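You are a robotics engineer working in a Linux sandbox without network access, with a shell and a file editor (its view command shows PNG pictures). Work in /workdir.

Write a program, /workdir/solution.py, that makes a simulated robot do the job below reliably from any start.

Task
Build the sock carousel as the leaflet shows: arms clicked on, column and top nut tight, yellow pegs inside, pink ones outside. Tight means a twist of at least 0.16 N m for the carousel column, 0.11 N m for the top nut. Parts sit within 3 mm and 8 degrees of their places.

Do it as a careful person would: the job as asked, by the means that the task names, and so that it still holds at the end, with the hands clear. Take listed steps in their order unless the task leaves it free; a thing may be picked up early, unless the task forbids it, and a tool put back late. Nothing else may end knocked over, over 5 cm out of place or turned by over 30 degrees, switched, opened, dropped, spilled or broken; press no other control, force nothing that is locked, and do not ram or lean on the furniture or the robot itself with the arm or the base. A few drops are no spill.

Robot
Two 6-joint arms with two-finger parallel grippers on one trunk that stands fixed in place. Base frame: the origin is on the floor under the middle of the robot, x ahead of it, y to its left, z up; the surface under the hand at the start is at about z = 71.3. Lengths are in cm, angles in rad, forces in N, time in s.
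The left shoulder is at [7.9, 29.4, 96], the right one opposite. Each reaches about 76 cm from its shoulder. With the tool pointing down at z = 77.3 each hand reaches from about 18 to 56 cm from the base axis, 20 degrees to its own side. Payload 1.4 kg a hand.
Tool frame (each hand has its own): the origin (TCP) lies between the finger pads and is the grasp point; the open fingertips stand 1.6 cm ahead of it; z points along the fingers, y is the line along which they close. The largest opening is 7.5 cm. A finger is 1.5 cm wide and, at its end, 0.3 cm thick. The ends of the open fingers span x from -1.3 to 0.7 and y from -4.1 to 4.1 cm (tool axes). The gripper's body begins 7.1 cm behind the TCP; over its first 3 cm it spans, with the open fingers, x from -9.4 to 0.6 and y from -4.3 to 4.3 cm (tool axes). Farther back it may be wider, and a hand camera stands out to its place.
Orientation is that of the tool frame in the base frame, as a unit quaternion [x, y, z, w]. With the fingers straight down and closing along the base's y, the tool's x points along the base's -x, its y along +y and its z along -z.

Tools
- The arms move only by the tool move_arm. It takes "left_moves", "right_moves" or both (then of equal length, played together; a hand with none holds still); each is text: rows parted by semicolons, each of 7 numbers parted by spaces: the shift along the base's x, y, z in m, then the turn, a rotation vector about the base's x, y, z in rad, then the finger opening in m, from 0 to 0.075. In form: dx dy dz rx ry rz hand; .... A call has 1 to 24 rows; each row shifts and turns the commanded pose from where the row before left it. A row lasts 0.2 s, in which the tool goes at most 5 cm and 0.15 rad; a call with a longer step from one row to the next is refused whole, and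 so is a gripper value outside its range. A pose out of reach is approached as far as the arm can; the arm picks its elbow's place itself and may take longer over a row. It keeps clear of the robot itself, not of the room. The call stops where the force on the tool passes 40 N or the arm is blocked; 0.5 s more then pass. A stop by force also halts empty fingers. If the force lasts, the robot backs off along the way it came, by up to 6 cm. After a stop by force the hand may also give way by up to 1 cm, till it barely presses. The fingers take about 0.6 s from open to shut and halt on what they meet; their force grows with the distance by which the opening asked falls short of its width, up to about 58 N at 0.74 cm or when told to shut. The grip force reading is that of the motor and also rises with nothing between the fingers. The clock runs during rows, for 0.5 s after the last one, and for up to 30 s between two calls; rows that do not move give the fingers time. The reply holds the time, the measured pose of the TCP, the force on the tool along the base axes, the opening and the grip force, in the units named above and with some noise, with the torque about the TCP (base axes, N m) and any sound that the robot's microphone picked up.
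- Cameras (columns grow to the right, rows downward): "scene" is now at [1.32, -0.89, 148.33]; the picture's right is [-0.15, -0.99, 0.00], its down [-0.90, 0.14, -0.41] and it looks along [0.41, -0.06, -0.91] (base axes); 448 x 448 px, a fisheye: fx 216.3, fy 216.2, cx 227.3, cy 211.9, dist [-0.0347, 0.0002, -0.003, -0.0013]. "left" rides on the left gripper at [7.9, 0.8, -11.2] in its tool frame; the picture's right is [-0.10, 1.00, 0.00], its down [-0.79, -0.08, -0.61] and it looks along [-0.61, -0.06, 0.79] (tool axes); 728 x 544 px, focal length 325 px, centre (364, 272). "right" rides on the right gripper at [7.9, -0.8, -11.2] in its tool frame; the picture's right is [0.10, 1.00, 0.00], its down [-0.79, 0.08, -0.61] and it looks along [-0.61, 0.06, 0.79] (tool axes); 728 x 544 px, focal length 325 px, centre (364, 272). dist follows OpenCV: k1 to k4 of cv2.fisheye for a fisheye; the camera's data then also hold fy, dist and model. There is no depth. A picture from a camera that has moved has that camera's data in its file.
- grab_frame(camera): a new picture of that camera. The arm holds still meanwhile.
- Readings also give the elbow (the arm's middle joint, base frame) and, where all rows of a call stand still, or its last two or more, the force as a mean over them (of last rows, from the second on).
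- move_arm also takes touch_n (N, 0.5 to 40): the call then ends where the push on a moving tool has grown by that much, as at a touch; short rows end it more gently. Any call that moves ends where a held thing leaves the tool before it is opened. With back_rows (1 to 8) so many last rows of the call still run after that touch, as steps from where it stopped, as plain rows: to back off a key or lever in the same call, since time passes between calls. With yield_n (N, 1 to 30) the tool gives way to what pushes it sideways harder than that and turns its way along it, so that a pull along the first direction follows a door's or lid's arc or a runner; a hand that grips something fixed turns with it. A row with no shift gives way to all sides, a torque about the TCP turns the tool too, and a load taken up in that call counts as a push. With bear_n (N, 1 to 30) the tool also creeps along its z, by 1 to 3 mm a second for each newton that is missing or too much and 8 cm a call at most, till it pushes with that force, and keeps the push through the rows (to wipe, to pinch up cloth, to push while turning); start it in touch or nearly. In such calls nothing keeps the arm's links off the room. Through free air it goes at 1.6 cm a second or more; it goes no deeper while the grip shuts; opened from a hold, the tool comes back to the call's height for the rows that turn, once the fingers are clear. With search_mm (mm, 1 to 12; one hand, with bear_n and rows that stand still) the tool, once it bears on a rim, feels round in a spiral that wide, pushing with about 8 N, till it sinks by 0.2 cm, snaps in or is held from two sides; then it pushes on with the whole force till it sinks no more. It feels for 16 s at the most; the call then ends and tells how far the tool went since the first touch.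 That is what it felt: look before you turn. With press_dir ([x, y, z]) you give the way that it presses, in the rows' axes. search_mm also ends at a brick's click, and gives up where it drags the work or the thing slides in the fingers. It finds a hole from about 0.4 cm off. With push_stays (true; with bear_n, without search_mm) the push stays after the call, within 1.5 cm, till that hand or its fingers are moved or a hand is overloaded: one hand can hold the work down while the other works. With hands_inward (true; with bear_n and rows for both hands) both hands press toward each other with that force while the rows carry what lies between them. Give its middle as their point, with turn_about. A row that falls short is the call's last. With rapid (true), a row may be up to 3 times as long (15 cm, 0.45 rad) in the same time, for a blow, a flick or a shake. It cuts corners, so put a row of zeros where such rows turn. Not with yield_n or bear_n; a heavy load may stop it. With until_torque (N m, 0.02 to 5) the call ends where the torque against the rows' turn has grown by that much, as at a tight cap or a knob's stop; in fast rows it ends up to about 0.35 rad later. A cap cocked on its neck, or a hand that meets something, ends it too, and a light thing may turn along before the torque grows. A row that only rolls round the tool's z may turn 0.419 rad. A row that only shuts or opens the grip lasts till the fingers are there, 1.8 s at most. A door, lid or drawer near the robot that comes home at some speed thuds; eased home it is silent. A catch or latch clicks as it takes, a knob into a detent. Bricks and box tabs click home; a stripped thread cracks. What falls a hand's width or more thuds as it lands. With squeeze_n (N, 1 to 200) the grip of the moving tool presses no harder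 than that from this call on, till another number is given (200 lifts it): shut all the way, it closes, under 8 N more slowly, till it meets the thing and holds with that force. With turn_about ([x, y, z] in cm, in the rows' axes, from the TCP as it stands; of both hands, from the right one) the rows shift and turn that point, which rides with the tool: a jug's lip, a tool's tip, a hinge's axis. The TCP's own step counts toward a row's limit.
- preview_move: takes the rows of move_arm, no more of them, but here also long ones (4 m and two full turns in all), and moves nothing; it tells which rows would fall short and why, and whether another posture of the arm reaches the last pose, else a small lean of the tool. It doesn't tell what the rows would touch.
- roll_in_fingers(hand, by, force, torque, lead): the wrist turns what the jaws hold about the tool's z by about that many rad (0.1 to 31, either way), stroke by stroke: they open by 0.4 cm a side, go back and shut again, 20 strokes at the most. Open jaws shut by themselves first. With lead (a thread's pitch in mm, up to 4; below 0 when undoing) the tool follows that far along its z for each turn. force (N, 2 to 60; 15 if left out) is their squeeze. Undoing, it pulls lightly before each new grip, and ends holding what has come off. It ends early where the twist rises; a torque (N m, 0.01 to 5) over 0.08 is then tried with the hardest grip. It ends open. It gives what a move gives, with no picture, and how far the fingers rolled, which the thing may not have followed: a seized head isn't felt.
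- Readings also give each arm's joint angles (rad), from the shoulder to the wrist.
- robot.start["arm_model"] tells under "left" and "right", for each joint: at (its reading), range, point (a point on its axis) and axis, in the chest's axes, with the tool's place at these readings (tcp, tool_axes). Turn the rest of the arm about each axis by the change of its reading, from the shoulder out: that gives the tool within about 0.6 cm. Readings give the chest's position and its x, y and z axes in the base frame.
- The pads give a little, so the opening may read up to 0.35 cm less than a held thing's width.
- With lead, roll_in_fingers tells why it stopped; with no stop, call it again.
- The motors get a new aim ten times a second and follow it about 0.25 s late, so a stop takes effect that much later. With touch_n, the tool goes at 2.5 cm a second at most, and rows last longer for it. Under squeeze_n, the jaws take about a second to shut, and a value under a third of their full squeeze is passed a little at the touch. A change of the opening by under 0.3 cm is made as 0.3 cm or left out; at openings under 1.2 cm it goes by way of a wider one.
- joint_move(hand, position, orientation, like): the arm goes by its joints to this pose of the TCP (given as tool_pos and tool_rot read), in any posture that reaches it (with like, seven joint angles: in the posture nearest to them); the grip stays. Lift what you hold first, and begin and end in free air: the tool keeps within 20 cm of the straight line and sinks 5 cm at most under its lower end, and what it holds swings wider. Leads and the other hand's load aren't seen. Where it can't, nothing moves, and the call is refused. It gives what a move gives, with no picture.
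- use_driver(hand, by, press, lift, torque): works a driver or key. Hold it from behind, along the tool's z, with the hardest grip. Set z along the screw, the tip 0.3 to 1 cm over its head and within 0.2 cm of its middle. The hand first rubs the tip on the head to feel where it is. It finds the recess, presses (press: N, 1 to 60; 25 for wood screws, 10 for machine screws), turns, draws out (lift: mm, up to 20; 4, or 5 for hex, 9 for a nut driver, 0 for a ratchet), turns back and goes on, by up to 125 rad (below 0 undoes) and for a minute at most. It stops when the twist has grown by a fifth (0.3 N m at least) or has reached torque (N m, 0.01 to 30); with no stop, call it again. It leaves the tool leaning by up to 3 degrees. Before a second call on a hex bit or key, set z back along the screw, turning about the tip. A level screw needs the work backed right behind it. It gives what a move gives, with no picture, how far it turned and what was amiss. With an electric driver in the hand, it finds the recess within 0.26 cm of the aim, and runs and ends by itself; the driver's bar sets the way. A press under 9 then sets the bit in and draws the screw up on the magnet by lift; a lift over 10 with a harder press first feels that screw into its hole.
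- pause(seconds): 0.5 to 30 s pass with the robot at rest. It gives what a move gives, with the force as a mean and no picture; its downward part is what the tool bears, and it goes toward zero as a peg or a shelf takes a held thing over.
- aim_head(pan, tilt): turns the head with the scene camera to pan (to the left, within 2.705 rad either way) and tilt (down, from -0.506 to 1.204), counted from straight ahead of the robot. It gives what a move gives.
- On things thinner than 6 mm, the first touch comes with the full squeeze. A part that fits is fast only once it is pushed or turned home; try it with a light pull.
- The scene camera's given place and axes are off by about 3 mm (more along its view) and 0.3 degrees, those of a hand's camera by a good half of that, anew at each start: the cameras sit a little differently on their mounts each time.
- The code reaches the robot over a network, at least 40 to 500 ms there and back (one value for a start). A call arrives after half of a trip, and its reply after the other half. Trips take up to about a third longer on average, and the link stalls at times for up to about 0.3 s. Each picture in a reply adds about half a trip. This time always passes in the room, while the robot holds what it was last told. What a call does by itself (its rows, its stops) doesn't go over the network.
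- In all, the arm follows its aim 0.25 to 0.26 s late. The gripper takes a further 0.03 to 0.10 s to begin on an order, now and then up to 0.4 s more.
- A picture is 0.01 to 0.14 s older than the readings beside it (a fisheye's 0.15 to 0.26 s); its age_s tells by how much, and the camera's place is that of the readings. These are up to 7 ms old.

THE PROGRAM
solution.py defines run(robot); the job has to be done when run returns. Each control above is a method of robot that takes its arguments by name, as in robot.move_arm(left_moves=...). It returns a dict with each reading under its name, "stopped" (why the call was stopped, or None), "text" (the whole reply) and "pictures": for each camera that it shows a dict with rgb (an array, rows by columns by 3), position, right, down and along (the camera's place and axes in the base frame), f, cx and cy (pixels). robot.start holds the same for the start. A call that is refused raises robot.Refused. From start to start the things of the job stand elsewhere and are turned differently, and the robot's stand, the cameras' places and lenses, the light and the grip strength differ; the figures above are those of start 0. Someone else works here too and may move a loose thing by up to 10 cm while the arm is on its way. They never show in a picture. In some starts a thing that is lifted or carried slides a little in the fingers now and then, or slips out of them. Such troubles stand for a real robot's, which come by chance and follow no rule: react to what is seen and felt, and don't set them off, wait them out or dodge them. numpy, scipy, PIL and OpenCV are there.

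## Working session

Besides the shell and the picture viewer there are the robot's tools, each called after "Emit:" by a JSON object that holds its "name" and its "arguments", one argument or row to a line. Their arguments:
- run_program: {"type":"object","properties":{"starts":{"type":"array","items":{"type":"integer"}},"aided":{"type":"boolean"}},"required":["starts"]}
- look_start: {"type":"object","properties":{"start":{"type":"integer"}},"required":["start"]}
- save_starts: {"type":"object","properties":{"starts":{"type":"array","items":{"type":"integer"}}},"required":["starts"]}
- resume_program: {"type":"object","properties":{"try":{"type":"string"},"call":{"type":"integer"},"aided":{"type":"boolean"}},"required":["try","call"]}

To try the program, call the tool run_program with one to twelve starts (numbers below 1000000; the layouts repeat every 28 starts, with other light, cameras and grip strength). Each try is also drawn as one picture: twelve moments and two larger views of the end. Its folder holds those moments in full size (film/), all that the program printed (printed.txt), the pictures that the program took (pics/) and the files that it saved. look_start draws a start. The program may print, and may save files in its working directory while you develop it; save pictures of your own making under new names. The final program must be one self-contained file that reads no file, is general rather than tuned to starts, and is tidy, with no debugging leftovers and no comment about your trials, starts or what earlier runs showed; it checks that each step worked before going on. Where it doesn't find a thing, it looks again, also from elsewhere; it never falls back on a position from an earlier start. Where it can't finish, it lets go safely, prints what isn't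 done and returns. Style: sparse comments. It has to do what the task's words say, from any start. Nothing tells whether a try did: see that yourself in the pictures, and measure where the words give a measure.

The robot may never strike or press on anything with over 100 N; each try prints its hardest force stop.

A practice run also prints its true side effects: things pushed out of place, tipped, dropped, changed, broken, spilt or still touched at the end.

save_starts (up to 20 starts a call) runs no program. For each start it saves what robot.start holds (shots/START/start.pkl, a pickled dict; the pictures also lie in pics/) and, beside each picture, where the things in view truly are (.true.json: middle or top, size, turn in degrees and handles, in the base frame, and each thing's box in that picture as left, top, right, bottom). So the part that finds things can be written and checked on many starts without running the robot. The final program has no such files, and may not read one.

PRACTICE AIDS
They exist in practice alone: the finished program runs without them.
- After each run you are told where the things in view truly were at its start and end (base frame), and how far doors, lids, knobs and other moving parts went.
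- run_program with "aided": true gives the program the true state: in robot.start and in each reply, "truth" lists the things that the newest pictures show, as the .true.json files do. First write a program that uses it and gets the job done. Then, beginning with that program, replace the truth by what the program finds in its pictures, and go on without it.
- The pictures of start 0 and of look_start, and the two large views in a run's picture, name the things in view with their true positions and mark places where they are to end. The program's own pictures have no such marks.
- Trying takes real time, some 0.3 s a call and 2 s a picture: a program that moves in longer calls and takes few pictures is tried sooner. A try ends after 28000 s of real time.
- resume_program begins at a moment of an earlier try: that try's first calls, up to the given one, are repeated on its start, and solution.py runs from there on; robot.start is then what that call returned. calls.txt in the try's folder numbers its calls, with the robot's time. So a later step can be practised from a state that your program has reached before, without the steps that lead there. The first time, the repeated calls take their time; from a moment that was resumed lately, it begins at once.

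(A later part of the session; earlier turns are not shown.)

```bash
cd /workdir; cat dev/src/e_space.py dev/src/f_hand.py
```

```text
# ---------------------------------------------------------------- free space

def skin(solid, sides, spacing):
    """Points over the side faces of a lofted solid."""
    levels, points = solid.reshape(-1, sides, 3), []
    for low, high in zip(levels, levels[1:]):
        for outline in np.linspace(low, high, int(np.ceil(abs(high[0, 2] - low[0, 2]) / spacing)) + 1):
            for a, b in zip(outline, np.roll(outline, -1, 0)):
                points.append(np.linspace(a, b, int(np.ceil(length(b - a) / spacing)), endpoint=False))
    points = np.vstack(points)
    return points[np.unique(np.round(points / (0.4 * spacing)), axis=0, return_index=True)[1]]


def cloud(shape, spacing):
    return np.vstack([skin(solid, (solid[:, 2] == solid[0, 2]).sum(), spacing) for solid in shape.solids])


def box_points(low, high, spacing):
    ticks = [np.linspace(a, b, int(np.ceil((b - a) / spacing)) + 1) for a, b in zip(low, high)]
    points = np.stack(np.meshgrid(*ticks), -1).reshape(-1, 3)
    return points[((points == low) | (points == high)).any(1)]


FINGER_POINTS = {side: np.vstack([skin(solid, 4, spacing) for solid, spacing in zip(finger.solids, (0.6, 0.8, 1.1, 1.6))])
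                 for side, finger in FINGERS.items()}
BODY_POINTS = np.vstack([box_points((-10.3, -5, -8.6), (0.6, 5, -5.9), 1.7),
                         carry(pose([8.6, 0, -12], -0.66 * Y), box_points((-1.25, -2.1, -1.25), (1.25, 2.1, 1.25), 1.4)),
                         np.linspace((-1, 0, -13), (7, 0, -12), 6),
                         *[ring(3.2, z, 8) - 4.4 * X for z in (-11, -14, -17)]])
MOTOR_POINTS = box_points((-10.5, -3.2, -4.5), (3.2, 3.2, 2.3), 3.5)
BALL = 4 * np.array([X, -X, Y, -Y, -Z])
WIDE = 7.5
MARGINS = (0.1, 0.3, 0.6, 1.0, 2.0)


def hand_points(opening, load=None):
    fingers = [points + side * opening / 2 * Y for side, points in FINGER_POINTS.items()]
    return np.vstack(fingers + [BODY_POINTS] + ([] if load is None else [load]))


class Heights:
    """The height of whatever stands on each spot, widened by each of MARGINS."""
    STEP, CORNER, SIZE = 0.2, np.array([-20.0, -95.0]), (600, 900)

    def __init__(self, ground, bodies=()):
        self.top = ground.copy()
        for shape, frame in bodies:
            for solid in shape.solids:
                points = carry(frame, solid)
                cells = (points[:, :2] - self.CORNER) / self.STEP
                low = np.floor(cells.min(0)).astype(int).clip(0, np.array(self.SIZE) - 1)
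                patch = self.top[low[0]:int(cells[:, 0].max()) + 2, low[1]:int(cells[:, 1].max()) + 2]
                mask = np.zeros(patch.shape, np.uint8)
                if mask.size:
                    cv2.fillConvexPoly(mask, cv2.convexHull(np.int32((cells - low)[:, ::-1] * 16)), 1, cv2.LINE_8, 4)
                    patch[mask > 0] = np.maximum(patch[mask > 0], points[:, 2].max())
        self.layers = np.array([cv2.dilate(self.top, cv2.getStructuringElement(
            cv2.MORPH_ELLIPSE, (2 * int(margin / self.STEP + 0.1) + 1,) * 2)) for margin in MARGINS])

    @classmethod
    def ground(cls, room, arms):
        spots = np.dstack(np.meshgrid(*map(np.arange, cls.SIZE), indexing='ij')) * cls.STEP + cls.CORNER
        table, sheet = ((spots - frame[:2, 3]) @ frame[:2, :2] for frame in (room.table, room.leaflet))
        top = np.where((table[..., 0] < room.low[0] - 8) | (table[..., 1] > room.high[1] + 2), TABLE + 5, TABLE)
        leaning = (sheet[..., 0] > -0.4) & (sheet[..., 1] > -LEAFLET_HALF - 0.5)
        slope = TABLE + np.minimum(0.9 + LEAFLET_TOP / LEAFLET_DEPTH * sheet[..., 0], 30)
        top[leaning] = np.maximum(top, slope)[leaning]
        top[(table[..., 0] > room.high[0] - 0.5) | (table[..., 1] < room.low[1] + 0.5)] = 250
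        top[(spots[..., 0] < 16.3) & (np.abs(spots[..., 1]) < 43.5)] = 86.5
        for arm in arms:
            top[length(spots - arm.shoulder[:2, 3]) < 6] = 100
        top[length(spots) < 7] = 250
        return np.float32(top)

    def clearance(self, points):
        """The largest of MARGINS by which a set of points keeps clear, or 0; over the last two axes."""
        cells = np.round((points[..., :2] - self.CORNER) / self.STEP).astype(int).clip(0, np.array(self.SIZE) - 1)
        index, best = cells[..., 0] * self.SIZE[1] + cells[..., 1], np.zeros(points.shape[:-2])
        for margin, layer in zip(MARGINS, self.layers):
            top = layer.ravel()[index]
            need = np.where(top > TABLE, margin, min(margin, 0.1))
            best[(points[..., 2] > top + need).all(-1)] = margin
        return best

    def arm_clearance(self, arm, joints, points):
        links = arm.links(np.nan_to_num(joints))
        limbs = [carry(links[3], BALL)] + [point(links[2], share * FOREARM * Z)[..., None, :] + BALL for share in (0.4, 0.7)]
        every = np.concatenate([carry(links[-1], points), carry(links[4], MOTOR_POINTS)] + limbs, -2)
        return self.clearance(every) * (arm.leeway(joints) > 0)


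# ---------------------------------------------------------------- ways to hold a part

@dataclass
class Grips:
    """Tool poses in a part's frame, with the width held and the lean away from straight above."""
    frames: np.ndarray
    widths: np.ndarray
    leans: np.ndarray
    costs: np.ndarray

    def __getitem__(self, index):
        return Grips(self.frames[index], self.widths[index], self.leans[index], self.costs[index])

    def __add__(self, other):
        return Grips(*map(np.concatenate, zip(vars(self).values(), vars(other).values())))

    def openings(self, play):
        return np.minimum(self.widths + play * (self.widths > 0), WIDE)


def pinches(place, width, leans, floor=-9.0, pad=(-0.2, 0, 0.7), turn=0.0, cost=0.0):
    """Grips that put a spot of the pads on place; the fingertips stay above floor."""
    leans = np.radians(leans)
    frames = pose(place, turn * Z) @ about(Y, PI - leans) @ pose(-np.array(pad))
    frames[:, 2, 3] += np.maximum(0, floor - carry(frames, FINGERS[1].solids[0])[..., 2].min(1))
    return Grips(frames, np.full(len(leans), width), leans, cost + 0.5 * leans ** 2)


def touches(leans, rolls):
    """Grips that put the lowest spot of the shut fingertips on the origin."""
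    leans, rolls = np.radians(list(product(leans, rolls))).T
    frames = about(Y, PI - leans) @ about(Z, rolls)
    tips = carry(frames, oblong(0.57, 0.3, 1.6, -0.13))
    share = np.exp(-20 * tips[..., 2:])
    frames[:, :3, 3] = -(share * tips).sum(1) / share.sum(1)
    return Grips(frames, 0 * leans, leans, 0.5 * leans ** 2)


def variants(kind, frame):
    """The poses that are the same to a gripper."""
    return frame @ about(Z, yaws(1 if kind is ARM else 2 if kind in PEGS.values() else 36, 2 * PI))


FLAT_LEANS = [-30, -15, 0, 10, 20, 30, 40, 46, 52, 57]
STEEP_LEANS = [-90, -75, -60, -50, -40, -30, -15, 0, 10, 20, 30, 40, 50, 60, 68, 75, 90]
TIPS = (-0.1, 0, 1.2)
PEG_GRIPS = (pinches((0, 0, 4.8), 1.38, STEEP_LEANS[5:], PEG_NECK + 0.25)
             + pinches((0, 0, 4.8), 1.98, STEEP_LEANS[5:], PEG_NECK + 0.25, turn=PI / 2, cost=0.4))
GRIPS = {COLUMN: (pinches((0, 0, 7.0), 2.64, [0], pad=(0, 0, 0.8))
                  + pinches((0, 0, 5.5), 2.64, [lean for lean in STEEP_LEANS if abs(lean) > 25], pad=(-0.4, 0, 0.6))),
         HUB: pinches((0, 0, 0.5), 5.8, FLAT_LEANS, 0.2),
         NUT: pinches((0, 0, 1.0), 2.85, FLAT_LEANS, 0.5),
         ARM: (pinches((PIN_HOLE + 0.2, 0, 0.5), 1.8, FLAT_LEANS, 0.2)
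               + pinches((PIN_HOLE + 0.8, 0, 0.5), 1.8, FLAT_LEANS, 0.2, turn=PI, cost=0.9)),
         **dict.fromkeys(PEGS.values(), PEG_GRIPS)}
# further grips that only serve to move a part about on the table
CROSS_LEANS = [side * lean for side in (-1, 1) for lean in (50, 70, 90, 110, 130)]
SPARE_GRIPS = {COLUMN: [pinches((0, 0, 4.5), 2.64, [-130, -115, -102, 102, 115, 130], pad=(-0.4, 0, 0.6))]
               + [pinches((0, 0, z), 2.64, CROSS_LEANS, pad=TIPS, cost=0.7) for z in (2.2, 4.5, 6.8)],
               HUB: [],
               NUT: [],
               ARM: [pinches((x, 0, 0.5), 1.8, FLAT_LEANS[1::2], 0.2, turn=turn) for x in (-1.5, 1, 3.8) for turn in (0, PI)],
               **dict.fromkeys(PEGS.values(), [pinches((0, 0, 4.7), 1.38, STEEP_LEANS[:5]),
                                               pinches((0, 0, 4.7), 1.98, STEEP_LEANS[:5], turn=PI / 2)])}
# where the shut fingertips bear on a flat part to drag it
HANDLES = {HUB: ring(1.0, HUB_TOP, 8), NUT: ring(0.7, NUT_TOP, 8), ARM: np.outer([-2.8, -1.5, 1.8, 2.6], X) + ARM_TOP * Z}
TOUCHES = touches([0], [0]) + touches([15, 30, 40, 46, 52, 57], [0, -90, 90])
STRADDLES = pinches((2, 0, 0.2), 2.4, [-15, 0, 15, 30, 45]) + pinches((2, 0, 0.2), 2.4, [-15, 0, 15, 30, 45], turn=PI)


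@dataclass
class Move:
    """Carrying a part with one grip from source to target; index is its slot, unless it is only set down again."""
    cost: float
    part: Part
    hand: 'Hand'
    grip: Grips
    source: np.ndarray
    target: np.ndarray
    index: int = None
    spin: float = 0.0

    @property
    def way(self):
        return (self.target - self.source)[:3, 3]


# ---------------------------------------------------------------- moving a hand

FRICTION = np.array([0.0075, 0.019, 0.011, 0.0095, 0.0125, 0.0125])
STIFFNESS = np.array([70, 70, 60, 10, 10, 10])
PLAY = np.array([0.003, 0.003, 0.002, 0.002, 0.003, 0.003])
SCATTER = np.array([0.0018, 0.004, 0.0035, 0.003, 0.002, 0.0015])
JOINT_SETS = np.array(list(np.ndindex((2,) * 6)))[1:]


def jacobian(joints):
    """How each joint moves the tool, in cm and rad."""
    frames = chain(joints)
    axes = np.stack([frame[..., :3, :3] @ axis for frame, axis in zip(frames, AXES)], -2)
    arms = np.stack([frames[-1][..., :3, 3] - frame[..., :3, 3] for frame in frames[:-1]], -2)
    return np.swapaxes(np.concatenate([np.cross(axes, arms), axes], -1), -1, -2)


def bend(joints, force):
    """The lead with which the soft joints make the tool press with this force."""
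    return np.asarray(force) / 100 @ jacobian(joints)[..., :3, :] / STIFFNESS


@dataclass
class Load:
    """A part in the fingers; seat is its pose in the tool frame."""
    kind: Kind
    seat: np.ndarray
    width: float
    move: Move

    @property
    def points(self):
        return carry(self.seat, cloud(self.kind.shape, 0.8))


class Hand(Linkage):
    """One arm in motion. Its joints stop short of their aim, so the aim runs ahead by a lead for each direction."""

    def __init__(self, robot, name):
        super().__init__(name, robot.start)
        self.robot, self.told, self.anchored, self.heard = robot, WIDE, False, ''
        self.reading, self.gears = np.zeros(6), np.zeros(6)
        self.load, self.last_held = None, np.full(3, -100.0)
        self.note(robot.start)
        self.aim = self.reading
        self.leads = np.array([-FRICTION, FRICTION])

    def note(self, reply):
        self.reply = reply
        self.heard += str(reply.get('heard') or '')
        self.read(self.from_reading(reply[self.name + '_joint angles']), read_pose(reply, self.name))
        self.width = reply[self.name + '_gripper_width']
        self.force = np.array(reply.get(self.name + '_mean force', reply[self.name + '_wrist_force']))
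        self.torque = np.array(reply[self.name + '_torque'])
        if self.load:
            self.last_held = self.here[:3, 3]

    def read(self, joints, tool):
        """Joins the rounded readings of the joints and of the tool, and follows the play in the gears."""
        scale = np.array([1 / 0.006] * 3 + [1 / 0.0006] * 3)
        rows = np.vstack([jacobian(joints) * scale[:, None], np.eye(6) / 0.0006])
        joints = joints + np.linalg.lstsq(rows, np.r_[gap(tool, self.read_tool(joints)) * scale, np.zeros(6)], None)[0]
        self.gears, self.reading = (self.gears + (joints - self.reading) / PLAY).clip(-1, 1), joints

    @property
    def joints(self):
        return self.reading + self.errors[24:] * self.gears

    @property
    def here(self):
        return self.tool(self.joints)

    def look(self):
        shot = self.robot.grab_frame(camera=self.name)['pictures'][self.name]
        self.read(self.reading, camera_pose(shot) @ inverse(self.mount))
        return self.develop(shot)

    def develop(self, shot):
        camera = self.here @ self.lens()
        grey = shot['rgb'][470:530, 280:460].reshape(-1, 3).mean(0)
        picture = Picture(shot['rgb'], camera, shot['f'], (shot['cx'] - 0.5, shot['cy'] - 0.5), grey)
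        picture.view = View(self, self.reading, self.gears, camera)
        picture.cover_hand(self.here, self.width)
        return picture

    def send(self, aims, opening=None, **options):
        """Plays the aims as rows; tells whether all of them ran."""
        self.told = self.told if opening is None else min(opening, WIDE)
        stops = np.vstack([self.aim, aims])
        tools = self.read_tool(stops)
        steps = gap(tools[1:], tools[:-1])
        counts = np.maximum(length(steps[:, :3]) / 4.5, length(steps[:, 3:]) / 0.14)
        counts = (counts / (3 if options.get('rapid') else 1)).astype(int) + 1
        aims = np.vstack([np.linspace(a, b, count + 1)[1:] for a, b, count in zip(stops, stops[1:], counts)])
        for first in range(0, len(aims), 24):
            batch = np.vstack([self.aim, aims[first:first + 24]])
            tools = self.read_tool(batch)
            rows = gap(tools[1:], tools[:-1]) * [0.01, 0.01, 0.01, 1, 1, 1]
            text = '; '.join(' '.join('%.6f' % value for value in (*row, self.told / 100)) for row in rows)
            self.aim = batch[-1]
            self.note(self.robot.move_arm(**{self.name + '_moves': text}, **options))
            if self.reply['stopped']:
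                self.aim, self.anchored = self.reading, False
                return False
        return True

    def lead_along(self, path, slack=0.0015):
        aims, aim, at = [], self.joints + (self.aim - self.joints).clip(*self.leads), self.joints
        for stop in path:
            moves = np.abs(stop - at) > slack
            aim = np.where(moves, stop + np.where(stop > at, self.leads[1], self.leads[0]), aim)
            at = np.where(moves, stop, at)
            aims.append(aim)
        return np.array(aims)

    def follow(self, path, push=0.0, opening=None, **options):
        """Takes the tool along a path of joints, pressing down with push; the fingers move first."""
        aims = np.clip(self.lead_along(path) + bend(path, -push * Z), self.low, self.high)
        if opening is not None and abs(min(opening, WIDE) - self.told) > 0.05:
            aims = np.vstack([self.aim, aims])
        return self.send(aims, opening, **options)

    def paced(self, start, end, pace):
        tools = self.read_tool(np.linspace(start, end, 9))
        steps = gap(tools[1:], tools[:-1])
        count = 8 * max(length(steps[:, :3]).max() / pace, length(steps[:, 3:]).max() / (0.03 * pace + 0.005))
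        return np.linspace(start, end, int(count) + 2)[1:]

    def swing(self, *stops, pace=4.0, **options):
        stops = [self.joints, *stops]
        return self.follow(np.vstack([self.paced(a, b, pace) for a, b in zip(stops, stops[1:])]), **options)

    def line(self, target, pace):
        """Joints that take the tool straight toward target, as far as the arm reaches."""
        start = self.tool(self.joints)
        step = gap(target, start)
        count = int(max(length(step[:3]) / pace, length(step[3:]) / 0.12)) + 1
        path = self.joints_for(nudge(start, np.outer(np.arange(count + 1) / count, step)))
        path = path[np.cumprod(self.leeway(path) > -0.02) > 0]
        return path[1:] if len(path) > 1 else self.joints[None]

    def slide(self, target, pace=1.5, **options):
        return self.follow(self.line(target, pace), **options)

    def stay(self, rows, opening=None, **options):
        return self.send(np.tile(self.aim, (rows, 1)), opening, **options)

    def step_to(self, goal, least=0.0015):
        """A short step in free air, from which the leads are learnt. No aim stays where its joint is about to slip."""
        start = self.joints
        way, moved = (goal > start).astype(int), np.flatnonzero(np.abs(goal - start) > least)
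        aims = self.lead_along(np.vstack([self.paced(start, goal, 0.8), goal, goal]), least)
        rest = goal + (aims[-1] - goal).clip(*(self.leads + np.outer([0.4, -0.4], FRICTION)))
        if not self.send(np.vstack([aims, rest]).clip(self.low, self.high)):
            raise Trouble('the %s hand has met something' % self.name)
        self.leads[way[moved], moved] += 0.6 * (goal - self.joints)[moved]
        self.leads = self.leads.clip(np.outer([-2, 0], FRICTION) - 0.008, np.outer([0, 2], FRICTION) + 0.008)

    def settle(self, target, within=0.1, tries=4):
        goal = self.line(target, 2.0)[-1]
        for _ in range(tries):
            miss = gap(self.tool(goal), self.here)
            if length(miss[:3]) + 4 * length(miss[3:]) > within + 0.02:
                self.step_to(goal)

    def slopes(self, tip):
        """How each joint moves a frame that rides on the tool."""
        return lever(self.here[:3, :3] @ tip[:3, 3]) @ both(self.base(self.errors)[:3, :3]) @ jacobian(self.joints)

    def miss(self, tip, rim, hover, slack):
        """How far tip is from hovering over rim so that the shoulder alone lowers it in, in units of slack."""
        way = self.slopes(tip)[:3, 1] / self.slopes(tip)[2, 1]
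        weight = both(rim[:3, :3]).T / np.array(slack)[:, None]
        weight[:2, 2] -= weight[:2, :2] @ way[:2]
        return weight @ gap(shifted(rim, hover * way), self.here @ tip), weight @ self.slopes(tip)

    def trim(self, *aim, tries=4):
        """Takes out the miss with those joints that do it most exactly."""
        for _ in range(tries):
            miss, slopes = self.miss(*aim)
            if length(miss) < 0.8:
                break
            steps = np.linalg.pinv(slopes * JOINT_SETS[:, None]) @ miss
            left = ((steps @ slopes.T - miss) ** 2).sum(1) + JOINT_SETS @ (length(slopes.T) * SCATTER) ** 2
            self.step_to(self.joints + steps[left.argmin()], 1e-4)

    def dip(self, tip, depth):
        """Lowers tip by the shoulder alone."""
        self.follow(self.joints - np.outer([0.5, 1, 1], depth / self.slopes(tip)[2, 1] * np.eye(6)[1]))

    def wiggle(self, size):
        """Circles the wrist's aim, which shakes a part down a chamfer."""
        turns = yaws(9, 4.5 * PI)
        self.send(np.vstack([self.aim + size * np.outer(np.cos(turns), np.eye(6)[3]) + size * np.outer(np.sin(turns), np.eye(6)[4]),
                             self.aim]))

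    def points(self, opening=0.0):
        return hand_points(max(self.width, opening), self.load and self.load.points)

    def holds(self):
        return bool(self.load) and -0.5 < self.width - self.load.width < 0.35

    def check_load(self):
        if not self.holds():
            raise Trouble('the %s is not held properly' % self.load.kind.name)

    def anchor(self):
        """Makes the aim known again after the robot has moved it by itself."""
        tool = self.read_tool(self.reading)
        self.aim, self.anchored = self.reading, True
        self.note(self.robot.joint_move(hand=self.name, position=list(tool[:3, 3]), like=list(self.to_reading(self.aim)),
                                        orientation=list(Rotation.from_matrix(tool[:3, :3]).as_quat())))
```

```bash
cd /workdir; cat dev/src/g_job.py
```

```text
# ---------------------------------------------------------------- the job

def tool_pose(at, facing, tilt=0.0, roll=0.0):
    """Fingers down, leaning their tips by tilt toward the heading facing, and rolled about themselves."""
    return pose(at) @ about(Z, facing) @ about(Y, PI - tilt) @ about(Z, roll)


PARKED = np.array([-1.2, -0.15, 1.8, 1.49, 0, 0])


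class Workplace:
    def __init__(self, robot):
        self.robot, self.random = robot, np.random.default_rng(1)
        self.hands = [Hand(robot, name) for name in ('left', 'right')]
        self.carousel, self.doubt = None, 0
        for hand in self.hands:
            hand.anchor()
            hand.swing(np.r_[hand.aim[0], PARKED[1:]], self.parking(hand))
        robot.aim_head(pan=-0.15, tilt=0.95)
        self.room = Room(self.overview())
        self.ground = Heights.ground(self.room, self.hands)
        self.map = Map(self.room, self.hands)

    def overview(self):
        plan = plan_view(self.robot.grab_frame(camera='scene')['pictures']['scene'])
        plan.view = View(None, None, None, plan.camera)
        return plan

    def loose(self, kind):
        return kind.count - (self.carousel.count(kind) if self.carousel else 0)

    @staticmethod
    def parking(hand):
        return PARKED * [hand.side, 1, 1, 1, 1, 1]

    def heights(self, *without):
        bodies = [(part.kind.shape, part.frame) for part in self.map.parts if part not in without]
        return Heights(self.ground, bodies + (self.carousel.bodies() if self.carousel else []))

    def route(self, hand, goal, points, heights):
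        """Stops on a free way to goal: straight if it can be, else over higher or drawn-in postures."""
        def clear(a, b):
            path = hand.paced(a, b, 1.5)
            need = np.full(len(path), 2.0)
            need[:4], need[-4:] = min(2.0, ends.get(id(a), 2.0)), min(2.0, ends.get(id(b), 2.0))
            return (heights.arm_clearance(hand, path, points) >= np.maximum(need, MARGINS[0])).all()

        def above(joints):
            lifted = [hand.joints_for(shifted(hand.tool(joints), rise * Z)) for rise in (4, 9, 15)]
            raised = [joints - [0, bend, 0, 0, 0, 0] for bend in (0.15, 0.35)]
            drawn = [np.r_[joints[0], lift, 1.55, 1.3, 0, joints[5]] for lift in (0.1, -0.3)]
            return [joints] + [stop for stop in lifted + raised + drawn if hand.leeway(stop) > 0.02 and clear(joints, stop)]
        start = hand.joints.copy()
        ends = {id(joints): float(heights.arm_clearance(hand, joints[None], points)[0]) for joints in (start, goal)}
        if clear(start, goal):
            return [goal]
        pairs = [(a, b) for b in above(goal) for a in above(start)]
        for a, b in sorted(pairs, key=lambda ab: length(ab[0] - start) + length(ab[0] - ab[1]) + length(ab[1] - goal)):
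            if clear(a, b):
                return [stop for stop in (a, b) if stop is not start and stop is not goal] + [goal]
        return None

    def park(self, hands):
        for hand in hands:
            if np.abs(hand.aim - self.parking(hand)).max() > 0.15:
                self.go(hand, self.parking(hand))
            hand.anchored = False

    def travel(self, hand, goal, opening=None):
        self.park([other for other in self.hands if other is not hand])
        self.go(hand, goal, opening)

    def go(self, hand, goal, opening=None):
        if hand.leeway(goal) < -0.02:
            raise Trouble('the %s arm does not reach so far' % hand.name)
        if not hand.anchored:
            hand.anchor()
        stops = self.route(hand, goal, hand.points(opening or 0), self.heights())
        if stops is None:
            raise NoWay('no free way for the %s arm' % hand.name)
        if not hand.swing(*stops, opening=opening):
            raise Trouble('the %s arm was stopped: %s' % (hand.name, hand.reply['stopped']))

    def take_in(self, picture, slack):
        scene = picture.covered(self.carousel.bodies(), 0.2) if self.carousel else picture
        self.map.absorb(scene, detect(scene, self.room, slack, [kind for kind in KINDS if self.loose(kind)]), slack)
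        self.map.adjust()
        self.map.prune(self.loose)
        return scene

    def scan(self, hand):
        known = sum(view.arm is hand and len(view.notes) > 1 for view in self.map.views)
        return self.take_in(hand.look(), 1.0 if known < 2 else 0.6 if known < 5 else 0.25)

    def look_from(self, hand, joints):
        try:
            self.travel(hand, joints)
        except NoWay:
            return
        self.scan(hand)

    def viewpoints(self, hand, spots, weights, size):
        """Free postures that look toward these spots, and which of the spots each one shows."""
        rng = self.random
        aims = rng.choice(spots, size, p=weights / weights.sum()) + rng.normal(size=(size, 3)) * [4, 4, 0]
        tools = (tool_pose(aims, heading(aims - hand.shoulder[:3, 3]), rng.uniform(-0.15, 0.95, size))
                 @ about(X, rng.normal(0, 0.25, size)) @ about(Z, rng.uniform(-1.7, 1.7, size))
                 @ pose(np.outer(rng.uniform(11, 20, size), -Z)))
        joints = hand.joints_for(tools)
        joints = joints[(hand.leeway(joints) > 0.06) & (tools[:, 2, 3] > TABLE + 10)]
        joints = joints[self.heights().arm_clearance(hand, joints + [0, 0.06, 0, 0, 0, 0], hand_points(WIDE)) >= 2]
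        local = carry(inverse(hand.camera(joints, 0.0, hand.errors)), spots)
        across, down = (local[..., k] / np.maximum(local[..., 2], 0.1) for k in (0, 1))
        return joints, (np.abs(across) < 0.9) & (down > -0.7) & (down < -0.05) & (local[..., 2] < 33)

    def survey(self, hand, count):
        """Looks at the table from varied postures, chosen to show many parts and to tell the arm's errors apart."""
        looks = np.array([part.looks for part in self.map.parts], float)
        joints, shows = self.viewpoints(hand, np.array([part.middle for part in self.map.parts]), 1 + 0 * looks, 1500)
        trials = hand.errors + np.vstack([np.zeros(len(ERROR_SPREAD)), np.diag(ERROR_SPREAD) * 1e-3])
        cameras = hand.camera(joints[:, None], 0.0, trials)
        slopes = gap(cameras[:, 1:], cameras[:, :1]) * 1e3 * [1, 1, 1, 25, 25, 25] / 0.15
        slopes *= (np.minimum(shows.sum(1), 4)[:, None, None] / 4) ** 2
        known, chosen = np.eye(len(ERROR_SPREAD)), []
        for _ in range(count):
            gain = np.linalg.slogdet(np.eye(6) + np.swapaxes(slopes, 1, 2) @ np.linalg.inv(known) @ slopes)[1]
            best = np.argmax(gain + shows @ (1.5 / (1 + looks) ** 2))
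            known, looks = known + slopes[best] @ slopes[best].T, looks + shows[best]
            chosen.append(best)
        for step in range(count):
            best = min(chosen, key=lambda k: -shows[k].sum() if step < 2 else length(joints[k] - hand.aim))
            chosen.remove(best)
            self.look_from(hand, joints[best])

    def search(self, kind, count, looks):
        """Looks round the table until so many parts of this kind are known, first where the head sees their colour."""
        if len(self.map.sure(kind)) >= count:
            return True
        self.park(self.hands)
        plan = self.take_in(self.overview(), 0.3)
        plan = plan.covered([(part.kind.shape, part.frame) for part in self.map.parts if part.looks and part.merit > 0.5], 0.7)
        spots = box_points((10, -85, TABLE + 1), (85, 45, TABLE + 1), 2.5)
        spots = spots[self.room.holds(spots, 0.5)]
        colour = cv2.blur(np.float32(plan.masks[kind.colour] & plan.free & ~plan.draw(LEAFLET, self.room.leaflet)), (17, 17))
        weights = 0.004 + colour[plan.index(spots)]
        for hand in self.hands:
            weights += 0.03 * np.exp(-(length((spots - hand.last_held)[:, :2]) / 12) ** 2)
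        for _ in range(looks):
            options = [(hand, *view) for hand in self.hands for view in zip(*self.viewpoints(hand, spots, weights, 300))]
            hand, joints, shows = max(options, key=lambda option: option[2] @ weights)
            self.look_from(hand, joints)
            weights[shows] *= 0.35
            trace('search', kind.name, len(self.map.sure(kind)), count)
            if len(self.map.sure(kind)) >= count:
                return True
        return False

    @staticmethod
    def access(hand, frames, grips, heights, picking):
        """For each grip, the cost of the best of these part poses (inf if none can be served), and that pose."""
        tools = (frames[:, None] @ grips.frames).reshape(-1, 4, 4)
        ways = -6 * tools[:, :3, 2] if picking else np.tile(4 * Z, (len(tools), 1))
        joints = hand.joints_for(shifted(tools[:, None], ways[:, None] * np.array([[0], [0.25], [0.6], [1]])))
        leeway = hand.leeway(joints).min(1).reshape(len(frames), -1)
        joints = joints.reshape(*leeway.shape, 4, 6)
        guess = 0.04 / np.maximum(leeway, 1e-3) + 0.1 * np.nan_to_num(joints[..., 0, 4:] ** 2).sum(-1)
        guess[leeway < 0.015] = np.inf
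        costs = np.full(len(grips.widths), np.inf)
        chosen = np.zeros(len(costs), int)
        for k, opening in enumerate(grips.openings(1.8 if picking else 1.1)):
            points = hand_points(opening)
            order = np.argsort(guess[:, k])[:np.isfinite(guess[:, k]).sum()]
            order = order[heights.clearance(carry(tools.reshape(*leeway.shape, 4, 4)[order, k], points)) > 0]
            for batch in np.array_split(order, len(order) // 6 + 1):
                if len(batch) and guess[batch[0], k] + 0.15 < costs[k]:
                    room = heights.arm_clearance(hand, joints[batch, k], points).min(1)
                    total = np.where(room > 0, guess[batch, k] + 0.3 / (room + 0.05), np.inf)
                    if total.min() < costs[k]:
                        costs[k], chosen[k] = total.min(), batch[total.argmin()]
        return costs, frames[chosen]

    def free_spots(self, heights, radius):
        """Places on the table with room round them, those in easy reach of both arms first."""
        room = cv2.distanceTransform(np.uint8(heights.top <= TABLE), cv2.DIST_L2, 5)[::5, ::5] * heights.STEP
        spots = np.c_[np.argwhere(room > -1) * 5 * heights.STEP + heights.CORNER, np.full(room.size, TABLE)]
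        reach = np.array([length((spots - hand.shoulder[:3, 3])[:, :2]) for hand in self.hands])
        score = np.minimum(room.ravel(), radius + 4) - 0.2 * np.abs(reach.min(0) - 36) - 0.1 * reach.max(0)
        score[(room.ravel() < radius + 0.5) | (reach.min(0) > 56) | ~self.room.holds(spots, radius + 1.5)] = -np.inf
        chosen = []
        while np.isfinite(score.max()) and len(chosen) < 14:
            chosen.append(spots[score.argmax()])
            score[length(spots - chosen[-1]) < 5] = -np.inf
        return chosen

    def stages(self, kind, here, heights):
        """Poses in which a part can be set down on the way."""
        spots = self.free_spots(heights, 2.5) + [here] * bool(self.room.holds(here, 3))
        shape = cloud(kind.shape, 0.8)
        for spot in spots:
            for rest, turns, _ in kind.rests[:2]:
                upright = rest[2, 2] > 0.9
                for yaw in yaws(1 if upright and kind in (COLUMN, HUB, NUT) else 12, 2 * PI)[:6 if upright and kind.fold == 2 else 12]:
                    frame = lying_at(kind, rest, yaw, spot)
                    points = carry(frame, shape)
                    if heights.clearance(points + 0.2 * Z) >= 1 and self.room.holds(points, 1.5).all():
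                        yield frame

    def pick_costs(self, hand, part, grips, heights):
        """Like access; a standing peg may also be gripped askew, since the pads turn it true."""
        sources = variants(part.kind, part.frame)
        costs, chosen = self.access(hand, sources, grips, heights, True)
        if part.kind in PEGS.values() and part.upright and (costs + grips.costs).min() > 2.5:
            askew, turned = self.access(hand, np.vstack([sources @ about(Z, turn) for turn in (-0.35, 0.35)]), grips, heights, True)
            better = askew + 1.5 < costs
            costs[better], chosen[better] = askew[better] + 1.5, turned[better]
        return costs, chosen

    def direct(self, part, ends, heights):
        """The moves that take a part straight to one of the ends, which are moves without a source."""
        for hand in self.hands:
            own = [end for end in ends if end.hand is hand]
            if own:
                grips = sum((end.grip for end in own[1:]), own[0].grip)
                for end, cost, source in zip(own, *self.pick_costs(hand, part, grips, heights)):
                    if np.isfinite(cost):
                        yield replace(end, cost=end.cost + cost, part=part, source=source)

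    def holds_on(self, part, heights):
        """For each hand, the best grips that it can take on a part where it lies, with their costs and sources."""
        grips = sum(SPARE_GRIPS[part.kind], GRIPS[part.kind])
        for hand in self.hands:
            costs, sources = self.pick_costs(hand, part, grips, heights)
            order = np.argsort(costs + grips.costs)[:min(8, np.isfinite(costs).sum())]
            if len(order):
                yield hand, grips[order], (costs + grips.costs)[order], sources[order]

    def detours(self, part, onward):
        """Moves that set a part down elsewhere; onward gives the cost of going on from a pose."""
        kind, heights = part.kind, self.heights(part)
        holds = list(self.holds_on(part, heights))
        stages = list(self.stages(kind, part.middle, heights)) if holds else []
        moves = []
        for index in self.random.permutation(len(stages))[:150]:
            options = []
            for hand, grips, costs, sources in holds:
                down, targets = self.access(hand, variants(kind, stages[index]), grips, heights, False)
                k = np.argmin(costs + down)
                options.append(Move(DETOUR + costs[k] + down[k], part, hand, grips[[k]], sources[k], targets[k]))
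            move = min(options, key=lambda option: option.cost)
            if np.isfinite(move.cost):
                moves.append(replace(move, cost=move.cost + onward(move.target)))
            if sum(move.cost < FAR for move in moves) >= 10:
                break
        return moves

    def remoteness(self, place):
        return abs(min(length((place - hand.shoulder[:3, 3])[:2]) for hand in self.hands) - 42)

    def drags(self, part, heights):
        """Moves that slide a flat part over the table under the shut fingertips."""
        if part.kind not in HANDLES or not part.upright:
            return
        spots = (pose(carry(part.frame, HANDLES[part.kind]))[:, None] @ about(Z, yaws(24, 2 * PI))).reshape(-1, 4, 4)
        body, points = carry(part.frame, cloud(part.kind.shape, 0.8)) + 0.2 * Z, hand_points(0)
        ways = outward(yaws(18, 2 * PI))[:, None] * np.arange(1, 13)[:, None]
        swept = body + ways[:, :, None]
        free = (heights.clearance(swept) >= np.minimum(0.1 * np.arange(1, 13), 0.6)) & self.room.holds(swept, 0).all(-1)
        for hand in self.hands:
            costs, sources = self.access(hand, spots, TOUCHES, heights, False)
            for k in np.argsort(costs + TOUCHES.costs)[:min(4, np.isfinite(costs).sum())]:
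                joints = hand.joints_for(shifted(sources[k] @ TOUCHES.frames[k], ways))
                room = np.minimum.accumulate(heights.arm_clearance(hand, joints, points) * free, 1)
                for way, step in np.argwhere(room > 0):
                    if step % 3 == 2:
                        cost = DETOUR + 1 + costs[k] + TOUCHES.costs[k] + 0.3 / (room[way, step] + 0.05)
                        yield Move(cost, part, hand, TOUCHES[[k]], sources[k], shifted(sources[k], ways[way, step]))

    def shifts(self, part, onward):
        """The most promising drags, with the cost of going on."""
        best = {}
        for move in sorted(self.drags(part, self.heights(part)), key=lambda option: -option.cost):
            best[tuple(np.round(move.way, 1))] = move
        moves = sorted(best.values(), key=lambda move: move.cost + 0.3 * self.remoteness(part.middle + move.way))
        return [replace(move, cost=move.cost + onward(shifted(part.frame, move.way))) for move in moves[:24]]

    def outlook(self, part):
        """A function that tells how hard the part is to grip in a pose, once all is gone but the finished carousel."""
        heights = Heights(self.ground, [(ENVELOPE, self.carousel.frame)] + [(BLOCK.shape, block.frame) for block in self.map.of(BLOCK)])
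        return lambda frame: min((costs[0] for _, _, costs, _ in self.holds_on(replace(part, frame=frame), heights)), default=FAR)

    def clearings(self, part):
        """Moves that take a neighbour out of the way of a part that no hand can get at."""
        def is_free(*gone):
            heights = self.heights(part, *gone)
            return any(self.holds_on(part, heights)) or any(
                self.remoteness(part.middle + move.way) < self.remoteness(part.middle) - 4 for move in self.drags(part, heights))
        blockers = [other for other in self.map.parts if other is not part and other.kind in GRIPS
                    and length(other.middle - part.middle) < 24]
        if not is_free(*blockers):
            return []
        for other in sorted(blockers, key=lambda other: -length(other.middle - part.middle)):
            if is_free(*(rest for rest in blockers if rest is not other)):
                blockers.remove(other)
        moves = []
        for other in blockers:
            outlook = self.outlook(other)
            moves += self.detours(other, lambda frame: outlook(frame) + max(0, 22 - length(frame[:3, 3] - part.middle)))
        return moves


DETOUR, SPIN, FAR = 2.0, 1.2, 30.0
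ENVELOPE = Shape().solid(ring(11.3, 0), ring(11.3, 15))
```

```bash
cd /workdir; sed -n 1,300p dev/src/h_build.py
```

```text
# ---------------------------------------------------------------- the carousel

HUB_SEAT, NUT_SEAT = FOOT_TOP + COLLAR_TOP, FOOT_TOP + SPINDLE_TOP
ARM_SLOTS = about(Z, yaws(4, 2 * PI)) @ pose([PIN_RADIUS - PIN_HOLE, 0, HUB_TOP])
SAG = 0.065


@dataclass
class Fitting:
    """slots: where the parts of a kind belong, on the foot or on the hub. lip: the part's point that leads in.
    entry: its way from the first touch to the seat. slack: how far it may miss then. rest: where it is let go."""
    slots: np.ndarray
    lip: tuple
    entry: float
    slack: tuple
    rest: float


ROUND_SLACK = (0.08, 0.08, 0.3, 0.04, 0.04, 1)
FITTINGS = {COLUMN: Fitting(pose([FOOT_TOP * Z]), (0, 0, 0), STUD_TOP - FOOT_TOP, ROUND_SLACK, 0.4),
            HUB: Fitting(pose([HUB_SEAT * Z]), (0, 0, 0), COLUMN_TOP - COLLAR_TOP, ROUND_SLACK, 0),
            ARM: Fitting(ARM_SLOTS, (PIN_HOLE, 0, 0), PIN_TOP - HUB_TOP, (0.055, 0.07, 0.3, 0.04, 0.04, 0.06), 0),
            NUT: Fitting(pose([NUT_SEAT * Z]), (0, 0, 0), COLUMN_TOP - SPINDLE_TOP, ROUND_SLACK, 0.6),
            **{kind: Fitting(ARM_SLOTS @ pose([PEG_HOLES[colour], 0, ARM_TOP - PEG_NECK]), (0, 0, 0), PEG_NECK,
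                             (0.15, 0.04, 0.3, 0.05, 0.06, 0.06), 0) for colour, kind in PEGS.items()}}
ON_HUB = (ARM, *PEGS.values())


class Carousel:
    """What has been built. filled lists kinds with their slots' numbers; the hub spins and rocks on its spindle."""

    def __init__(self, place):
        self.frame, self.filled = pose([*place[:2], TABLE]), []
        self.spun = np.eye(4)
        self.update()

    def update(self):
        self.stem, self.rotor = Shape().add(FOOT.shape, UPRIGHT), Shape().add(DISC, UPRIGHT).add(PINS, UPRIGHT)
        for kind, index in self.filled:
            if kind in (COLUMN, ARM, NUT):
                (self.rotor if kind is ARM else self.stem).add(kind.shape, FITTINGS[kind].slots[index])

    def count(self, kind):
        return (kind is FOOT) + sum(other is kind for other, _ in self.filled)

    @property
    def hub(self):
        return self.frame @ pose(HUB_SEAT * Z) @ self.spun

    def slot(self, kind, index):
        return (self.hub if kind in ON_HUB else self.frame) @ FITTINGS[kind].slots[index]

    def pegs(self):
        return [(kind.shape, self.slot(kind, index)) for kind, index in self.filled if kind in PEGS.values()]

    def bodies(self):
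        return [(self.stem, self.frame)] + [(self.rotor, self.hub)] * self.count(HUB) + self.pegs()

    def rockings(self):
        """The hub as it was, level, and sagging to its heavy side."""
        level = about(Z, heading(self.spun[:3, 0]))
        heavy = sum((ARM_SLOTS[index, :3, 0] for kind, index in self.filled if kind is ARM), np.zeros(3))
        sagging = level @ pose(1.6 * SAG * Z, SAG * np.cross(Z, unit(heavy)))
        return [self.spun, level] + [sagging] * bool(length(heavy) > 0.5) if self.count(ARM) else [level]

    def find(self, picture, reach):
        """Takes the foot's rough place from its colour."""
        evidence = np.float32(picture.masks['teal'] & picture.free) + 0.45 * ~(picture.masks['table'] | picture.masks['teal'])
        middle = point(self.frame, FOOT.shape.middle)
        (score, shift), = match_outline(picture, FOOT, [self.frame], np.float32(evidence), reach * picture.focal / picture.depth(middle))
        trace('find', score, shift)
        if score > 0.4:
            self.frame = shifted(self.frame, picture.cast(picture.project(middle) + shift, middle[2]) - middle)

    def fit_stem(self, picture):
        prior = stiffness([0.4, 0.4, 0.12, 0.006, 0.006, 0.01])
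        return fit([picture.covered(self.bodies()[1:], 0.15)], self.stem, self.frame, prior, reaches=(8, 6, 4, 3, 2, 2))

    def locate(self, picture, turn=0.0):
        """Finds the foot and the hub, which may have spun by turn; gives both fits."""
        stem = self.fit_stem(picture)
        if stem.met < 0.5:
            twin = copy.copy(self)
            twin.find(picture, 3)
            stem = max(stem, twin.fit_stem(picture), key=lambda result: result.met)
        if stem.met < 0.35:
            raise Trouble('the carousel is not where it was')
        self.frame = pose([*stem.frame[:2, 3], TABLE])
        if not self.count(HUB):
            return stem, None
        seat, scene = stem.frame @ pose(HUB_SEAT * Z), picture.covered([(self.stem, stem.frame)], -0.02)
        turns = np.arange(-int(turn / 0.025), int(turn / 0.025) + 1) * 0.025
        trials = [(agreement(scene, self.rotor, seat @ about(Z, angle) @ rocking, 3) - 0.05 * min(abs(angle), 0.5),
                   seat @ about(Z, angle) @ rocking) for rocking in self.rockings()[:3 if turn else 1] for angle in turns]
        scene = scene.covered([(shape, seat @ self.spun @ inverse(self.hub) @ frame) for shape, frame in self.pegs()]
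                              * (turn < 0.3), 0.1)
        prior = stiffness([0.1, 0.1, 0.1, *[0.03 if self.count(ARM) else 0.003] * 2, 0.04 if turn else 0.012])
        rotor = max((fit([scene], self.rotor, frame, prior, nudge(frame, np.r_[seat[:3, 3] - frame[:3, 3], 0, 0, 0]),
                         (4, 3, 2, 2)) for _, frame in sorted(trials, key=lambda trial: -trial[0])[:4]),
                    key=lambda result: result.met)
        self.spun = inverse(seat) @ rotor.frame
        return stem, rotor

    def sight(self, picture, kind, index, turn=0.0):
        """A slot's pose as this picture has it."""
        stem, rotor = self.locate(picture, turn)
        LAST[:] = stem, rotor
        slot = FITTINGS[kind].slots[index]
        if kind not in PEGS.values():
            return (rotor if kind is ARM else stem).frame @ slot
        scene = picture.covered([(self.stem, stem.frame)] + self.pegs(), 0.1)
        arm = fit([scene], ARM.shape, rotor.frame @ ARM_SLOTS[index], stiffness([0.1] * 3 + [0.02] * 3), reaches=(3, 2, 2))
        return arm.frame @ inverse(ARM_SLOTS[index]) @ slot


LAST = []


# ---------------------------------------------------------------- building

def regard_load(hand, picture):
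    """Finds how the part sits in the fingers; it can slide and swivel between the pads."""
    load, pads = hand.load, hand.here @ pose(0.7 * Z)
    shape, centre = load.kind.shape, hand.here @ load.seat

    def fit_from(start):
        arm = lever(pads[:3, 3] - start[:3, 3])
        prior = arm.T @ stiffness([0.2, 0.06, 0.15, 0.02, 0.06, 0.02], pads[:3, :3]) @ arm
        return fit([picture], shape, start, prior, reaches=(7, 5, 4, 3, 2, 2))
    result = fit_from(centre)
    if result.met < 0.7:
        slips = [pads @ pose([0.3 * (x - 3), 0, 0.3 * (z - 3)], 0.1 * (turn - 3) * Y) @ inverse(pads) @ centre
                 for x, z, turn in np.ndindex(7, 7, 7)]
        slips.sort(key=lambda frame: -agreement(picture, shape, frame, 4))
        other = max(map(fit_from, slips[:5]), key=lambda option: option.met)
        result = other if other.met > result.met + 0.1 else result
    load.seat = inverse(hand.here) @ result.frame
    picture.cover(shape, result.frame, 0.1)
    return result


PECKS = [(0, 0), (0, 0), (1, 0), (-1, 0), (0, 0.7), (0, -0.7), (2, 0), (-2, 0), (1, 1), (-1, -1), (1, -1), (-1, 1),
         (3, 0), (-3, 0)]
SWEEP = 1.8


@dataclass
class Thread:
    """knob: the height at which the part is turned; twist: the reading at which it is tight, joint friction included."""
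    knob: float
    strokes: int
    twist: float


THREADS = {COLUMN: Thread(7.5, 7, 0.42), NUT: Thread(2.2, 12, 0.36)}


def cheapest(moves):
    return min((move.cost for move in moves), default=np.inf)


class Builder(Workplace):
    def confirm(self, picture, part):
        """The part's pose as this picture has it, or None if it is not where the map has it."""
        others = [(other.kind.shape, other.frame) for other in self.map.parts
                  if other is not part and length(other.middle - part.middle) < 15]
        scene = picture.covered([body for body in others if body[0].hides(
            carry(inverse(body[1]), carry(part.frame, part.kind.shape.corners)), point(inverse(body[1]), picture.eye)).any()], 0.05)
        sighting = judge(scene, part.kind, part.frame, 0, 0.25)
        inside = coverage(scene, part.kind, sighting.fit.frame)[1]
        trace('confirm', part.kind.name, sighting.fit.met, sighting.fit.count, inside, gap(sighting.frame, part.frame))
        return sighting.frame if sighting.fit.met > 0.45 and inside > 0.65 else None

    def approach(self, move, way, opening):
        """Comes to within way of a grip and looks at the part again; gives the tool's pose for the grip."""
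        hand, part, planned = move.hand, move.part, move.part.frame
        tool = move.source @ move.grip.frames[0]
        self.travel(hand, hand.joints_for(shifted(tool, way)), opening)
        picture = self.scan(hand)
        picture.camera = hand.here @ hand.lens()
        frame = self.confirm(picture, part) if part in self.map.parts else None
        if frame is None or not self.map.agrees(part, planned, 0.4):
            part.merit *= 0.8
            raise Trouble('the %s is not where it was' % part.kind.name)
        return part.kind.like(frame, planned) @ inverse(planned) @ tool

    def pick(self, move):
        hand, part, grip, width = move.hand, move.part, move.grip.frames[0], move.grip.widths[0]
        tool = self.approach(move, -6 * (move.source @ grip)[:3, 2], width + 1.9)
        hand.settle(tool @ pose(-2.4 * Z), 0.3, 3)
        if not hand.slide(tool, 0.8):
            raise Trouble('something is in the way of the %s' % part.kind.name)
        hand.settle(tool, 0.3, 3)
        trace('pick miss', gap(tool, hand.here))
        hand.stay(1, 0, squeeze_n=200)
        self.map.parts.remove(part)
        step = gap(inverse(hand.here) @ tool, UPRIGHT) * [1, 0, 1, 0, 1, 0]
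        hand.load = Load(part.kind, pose(step[:3], step[3:]) @ inverse(grip), width, move)
        hand.check_load()
        hand.slide(shifted(hand.here, 4 * Z))
        hand.check_load()

    def drag(self, move):
        hand, part = move.hand, move.part
        tool = self.approach(move, 4 * Z, 0.0)
        hand.settle(shifted(tool, 1.3 * Z), 0.25, 3)
        hand.slide(tool, 0.4, push=2)
        start = hand.here
        trace('drag from', gap(start, tool), hand.force, tr(hand.robot, part.kind.name))
        hand.slide(shifted(tool, move.way), 0.6, push=2.5)
        frame = shifted(part.frame, (hand.here - start)[:3, 3] * (X + Y))
        trace('drag to', gap(hand.here, shifted(tool, move.way)), hand.force, move.way)
        hand.slide(shifted(hand.here, 4 * Z), 0.8)
        self.map.parts[self.map.parts.index(part)] = Part(part.kind, frame, 0.55, rest=frame)
        self.scan(hand)
        trace('dragged', frame[:3, 3], tr(hand.robot, part.kind.name))

    def let_go(self, hand, way):
        hand.stay(2, hand.load.width + 1.2)
        hand.load = None
        hand.slide(shifted(hand.here, 1.5 * unit(way)), 0.8)
        hand.slide(shifted(hand.here, way - 1.5 * unit(way)))

    def set_down(self, hand, target):
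        kind, lean = hand.load.kind, hand.load.move.grip.leans[0]
        self.travel(hand, hand.joints_for(shifted(target, 3 * Z) @ inverse(hand.load.seat)))
        hand.check_load()
        regard_load(hand, hand.look())
        tool = target @ inverse(hand.load.seat)
        hand.settle(shifted(tool, 0.7 * Z), 0.15, 3)
        hand.slide(shifted(tool, -0.15 * Z), 0.4)
        frame = shifted(target, ((hand.here @ hand.load.seat)[:3, 3] - target[:3, 3]) * (X + Y))
        self.map.parts.append(Part(kind, frame, 0.7, looks=1, rest=frame))
        self.let_go(hand, -6 * hand.here[:3, 2] if abs(lean) > 1 else 5 * Z)
        self.scan(hand)

    def aim_load(self, hand, index, turn=0.0):
        """Looks at the load and the carousel; gives the pose of the load's slot."""
        hand.check_load()
        picture, kind = hand.look(), hand.load.kind
        held = regard_load(hand, picture)
        slot = self.carousel.sight(picture, kind, index, turn)
        debug(hand, picture, held, *LAST)
        return kind.like(slot, held.frame)

    def enter(self, hand, index):
        """Lines the load up over its slot and dips it past the rim, a little to the side if it has met the rim."""
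        load, fitting = hand.load, FITTINGS[hand.load.kind]
        lip, turn = pose(fitting.lip), 0.2
        for along, across in PECKS:
            for look in range(4):
                slot = self.aim_load(hand, index, turn * (look == 0))
                rim, tip = shifted(slot, fitting.entry * Z) @ lip, load.seat @ lip
                sight = unit((rim[:3, 3] - point(hand.here, hand.lens()[:3, 3])) * (X + Y))
                aim = tip, shifted(rim, 0.07 * (along * sight + across * np.cross(Z, sight))), 0.45, fitting.slack
                miss = hand.miss(*aim)[0]
                trace('   miss', miss)
                if look and length(miss) < 0.8 + 0.25 * look:
                    break
                if length(miss) > 4:
                    hand.settle(shifted(rim, 0.55 * Z) @ inverse(tip), 0.3, 2)
                hand.trim(*aim)
            hand.dip(tip, (hand.here @ tip)[2, 3] - rim[2, 3] + 0.85)
            sunk = rim[2, 3] - (hand.here @ tip)[2, 3]
            trace('dip', sunk, hand.force, near(hand.robot, load.kind.name.split()[-1], rim[:3, 3], 5))
            if sunk > 0.4:
                return slot
            hand.slide(shifted(hand.here, 0.8 * Z), 0.5)
        raise Trouble('the %s does not go in' % load.kind.name)

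    def click(self, hand, tool):
        """Presses harder and harder until the snap is heard."""
        joints = np.tile(hand.joints_for(tool), (2, 1))
        for push in (6, 12, 17, 22, 27, 32):
            if 'snap' in hand.heard or not hand.follow(joints, push):
                break
            trace('push', push, hand.force, hand.heard)
        hand.follow(joints)
        return 'snap' in hand.heard

    @staticmethod
    def press(hand, tool):
        """Pushes a peg down through its tight hole, no harder than it needs."""
        push = 6
        for _ in range(14):
            before = (hand.here - tool)[2, 3]
            hand.slide(shifted(tool, max(before - 1.2, -0.4) * Z), 0.5, push=push)
            after = (hand.here - tool)[2, 3]
            trace('press', push, after, hand.force)
            if before - after < 0.35:
                if after < -0.025 * push or push > 22:
                    break
                push += 3
        hand.follow(np.tile(hand.joints_for(shifted(tool, (max(after, 0) + 0.1) * Z)), (2, 1)))

    def mount(self, move):
        hand, kind = move.hand, move.part.kind
        fitting, carousel = FITTINGS[kind], self.carousel
```

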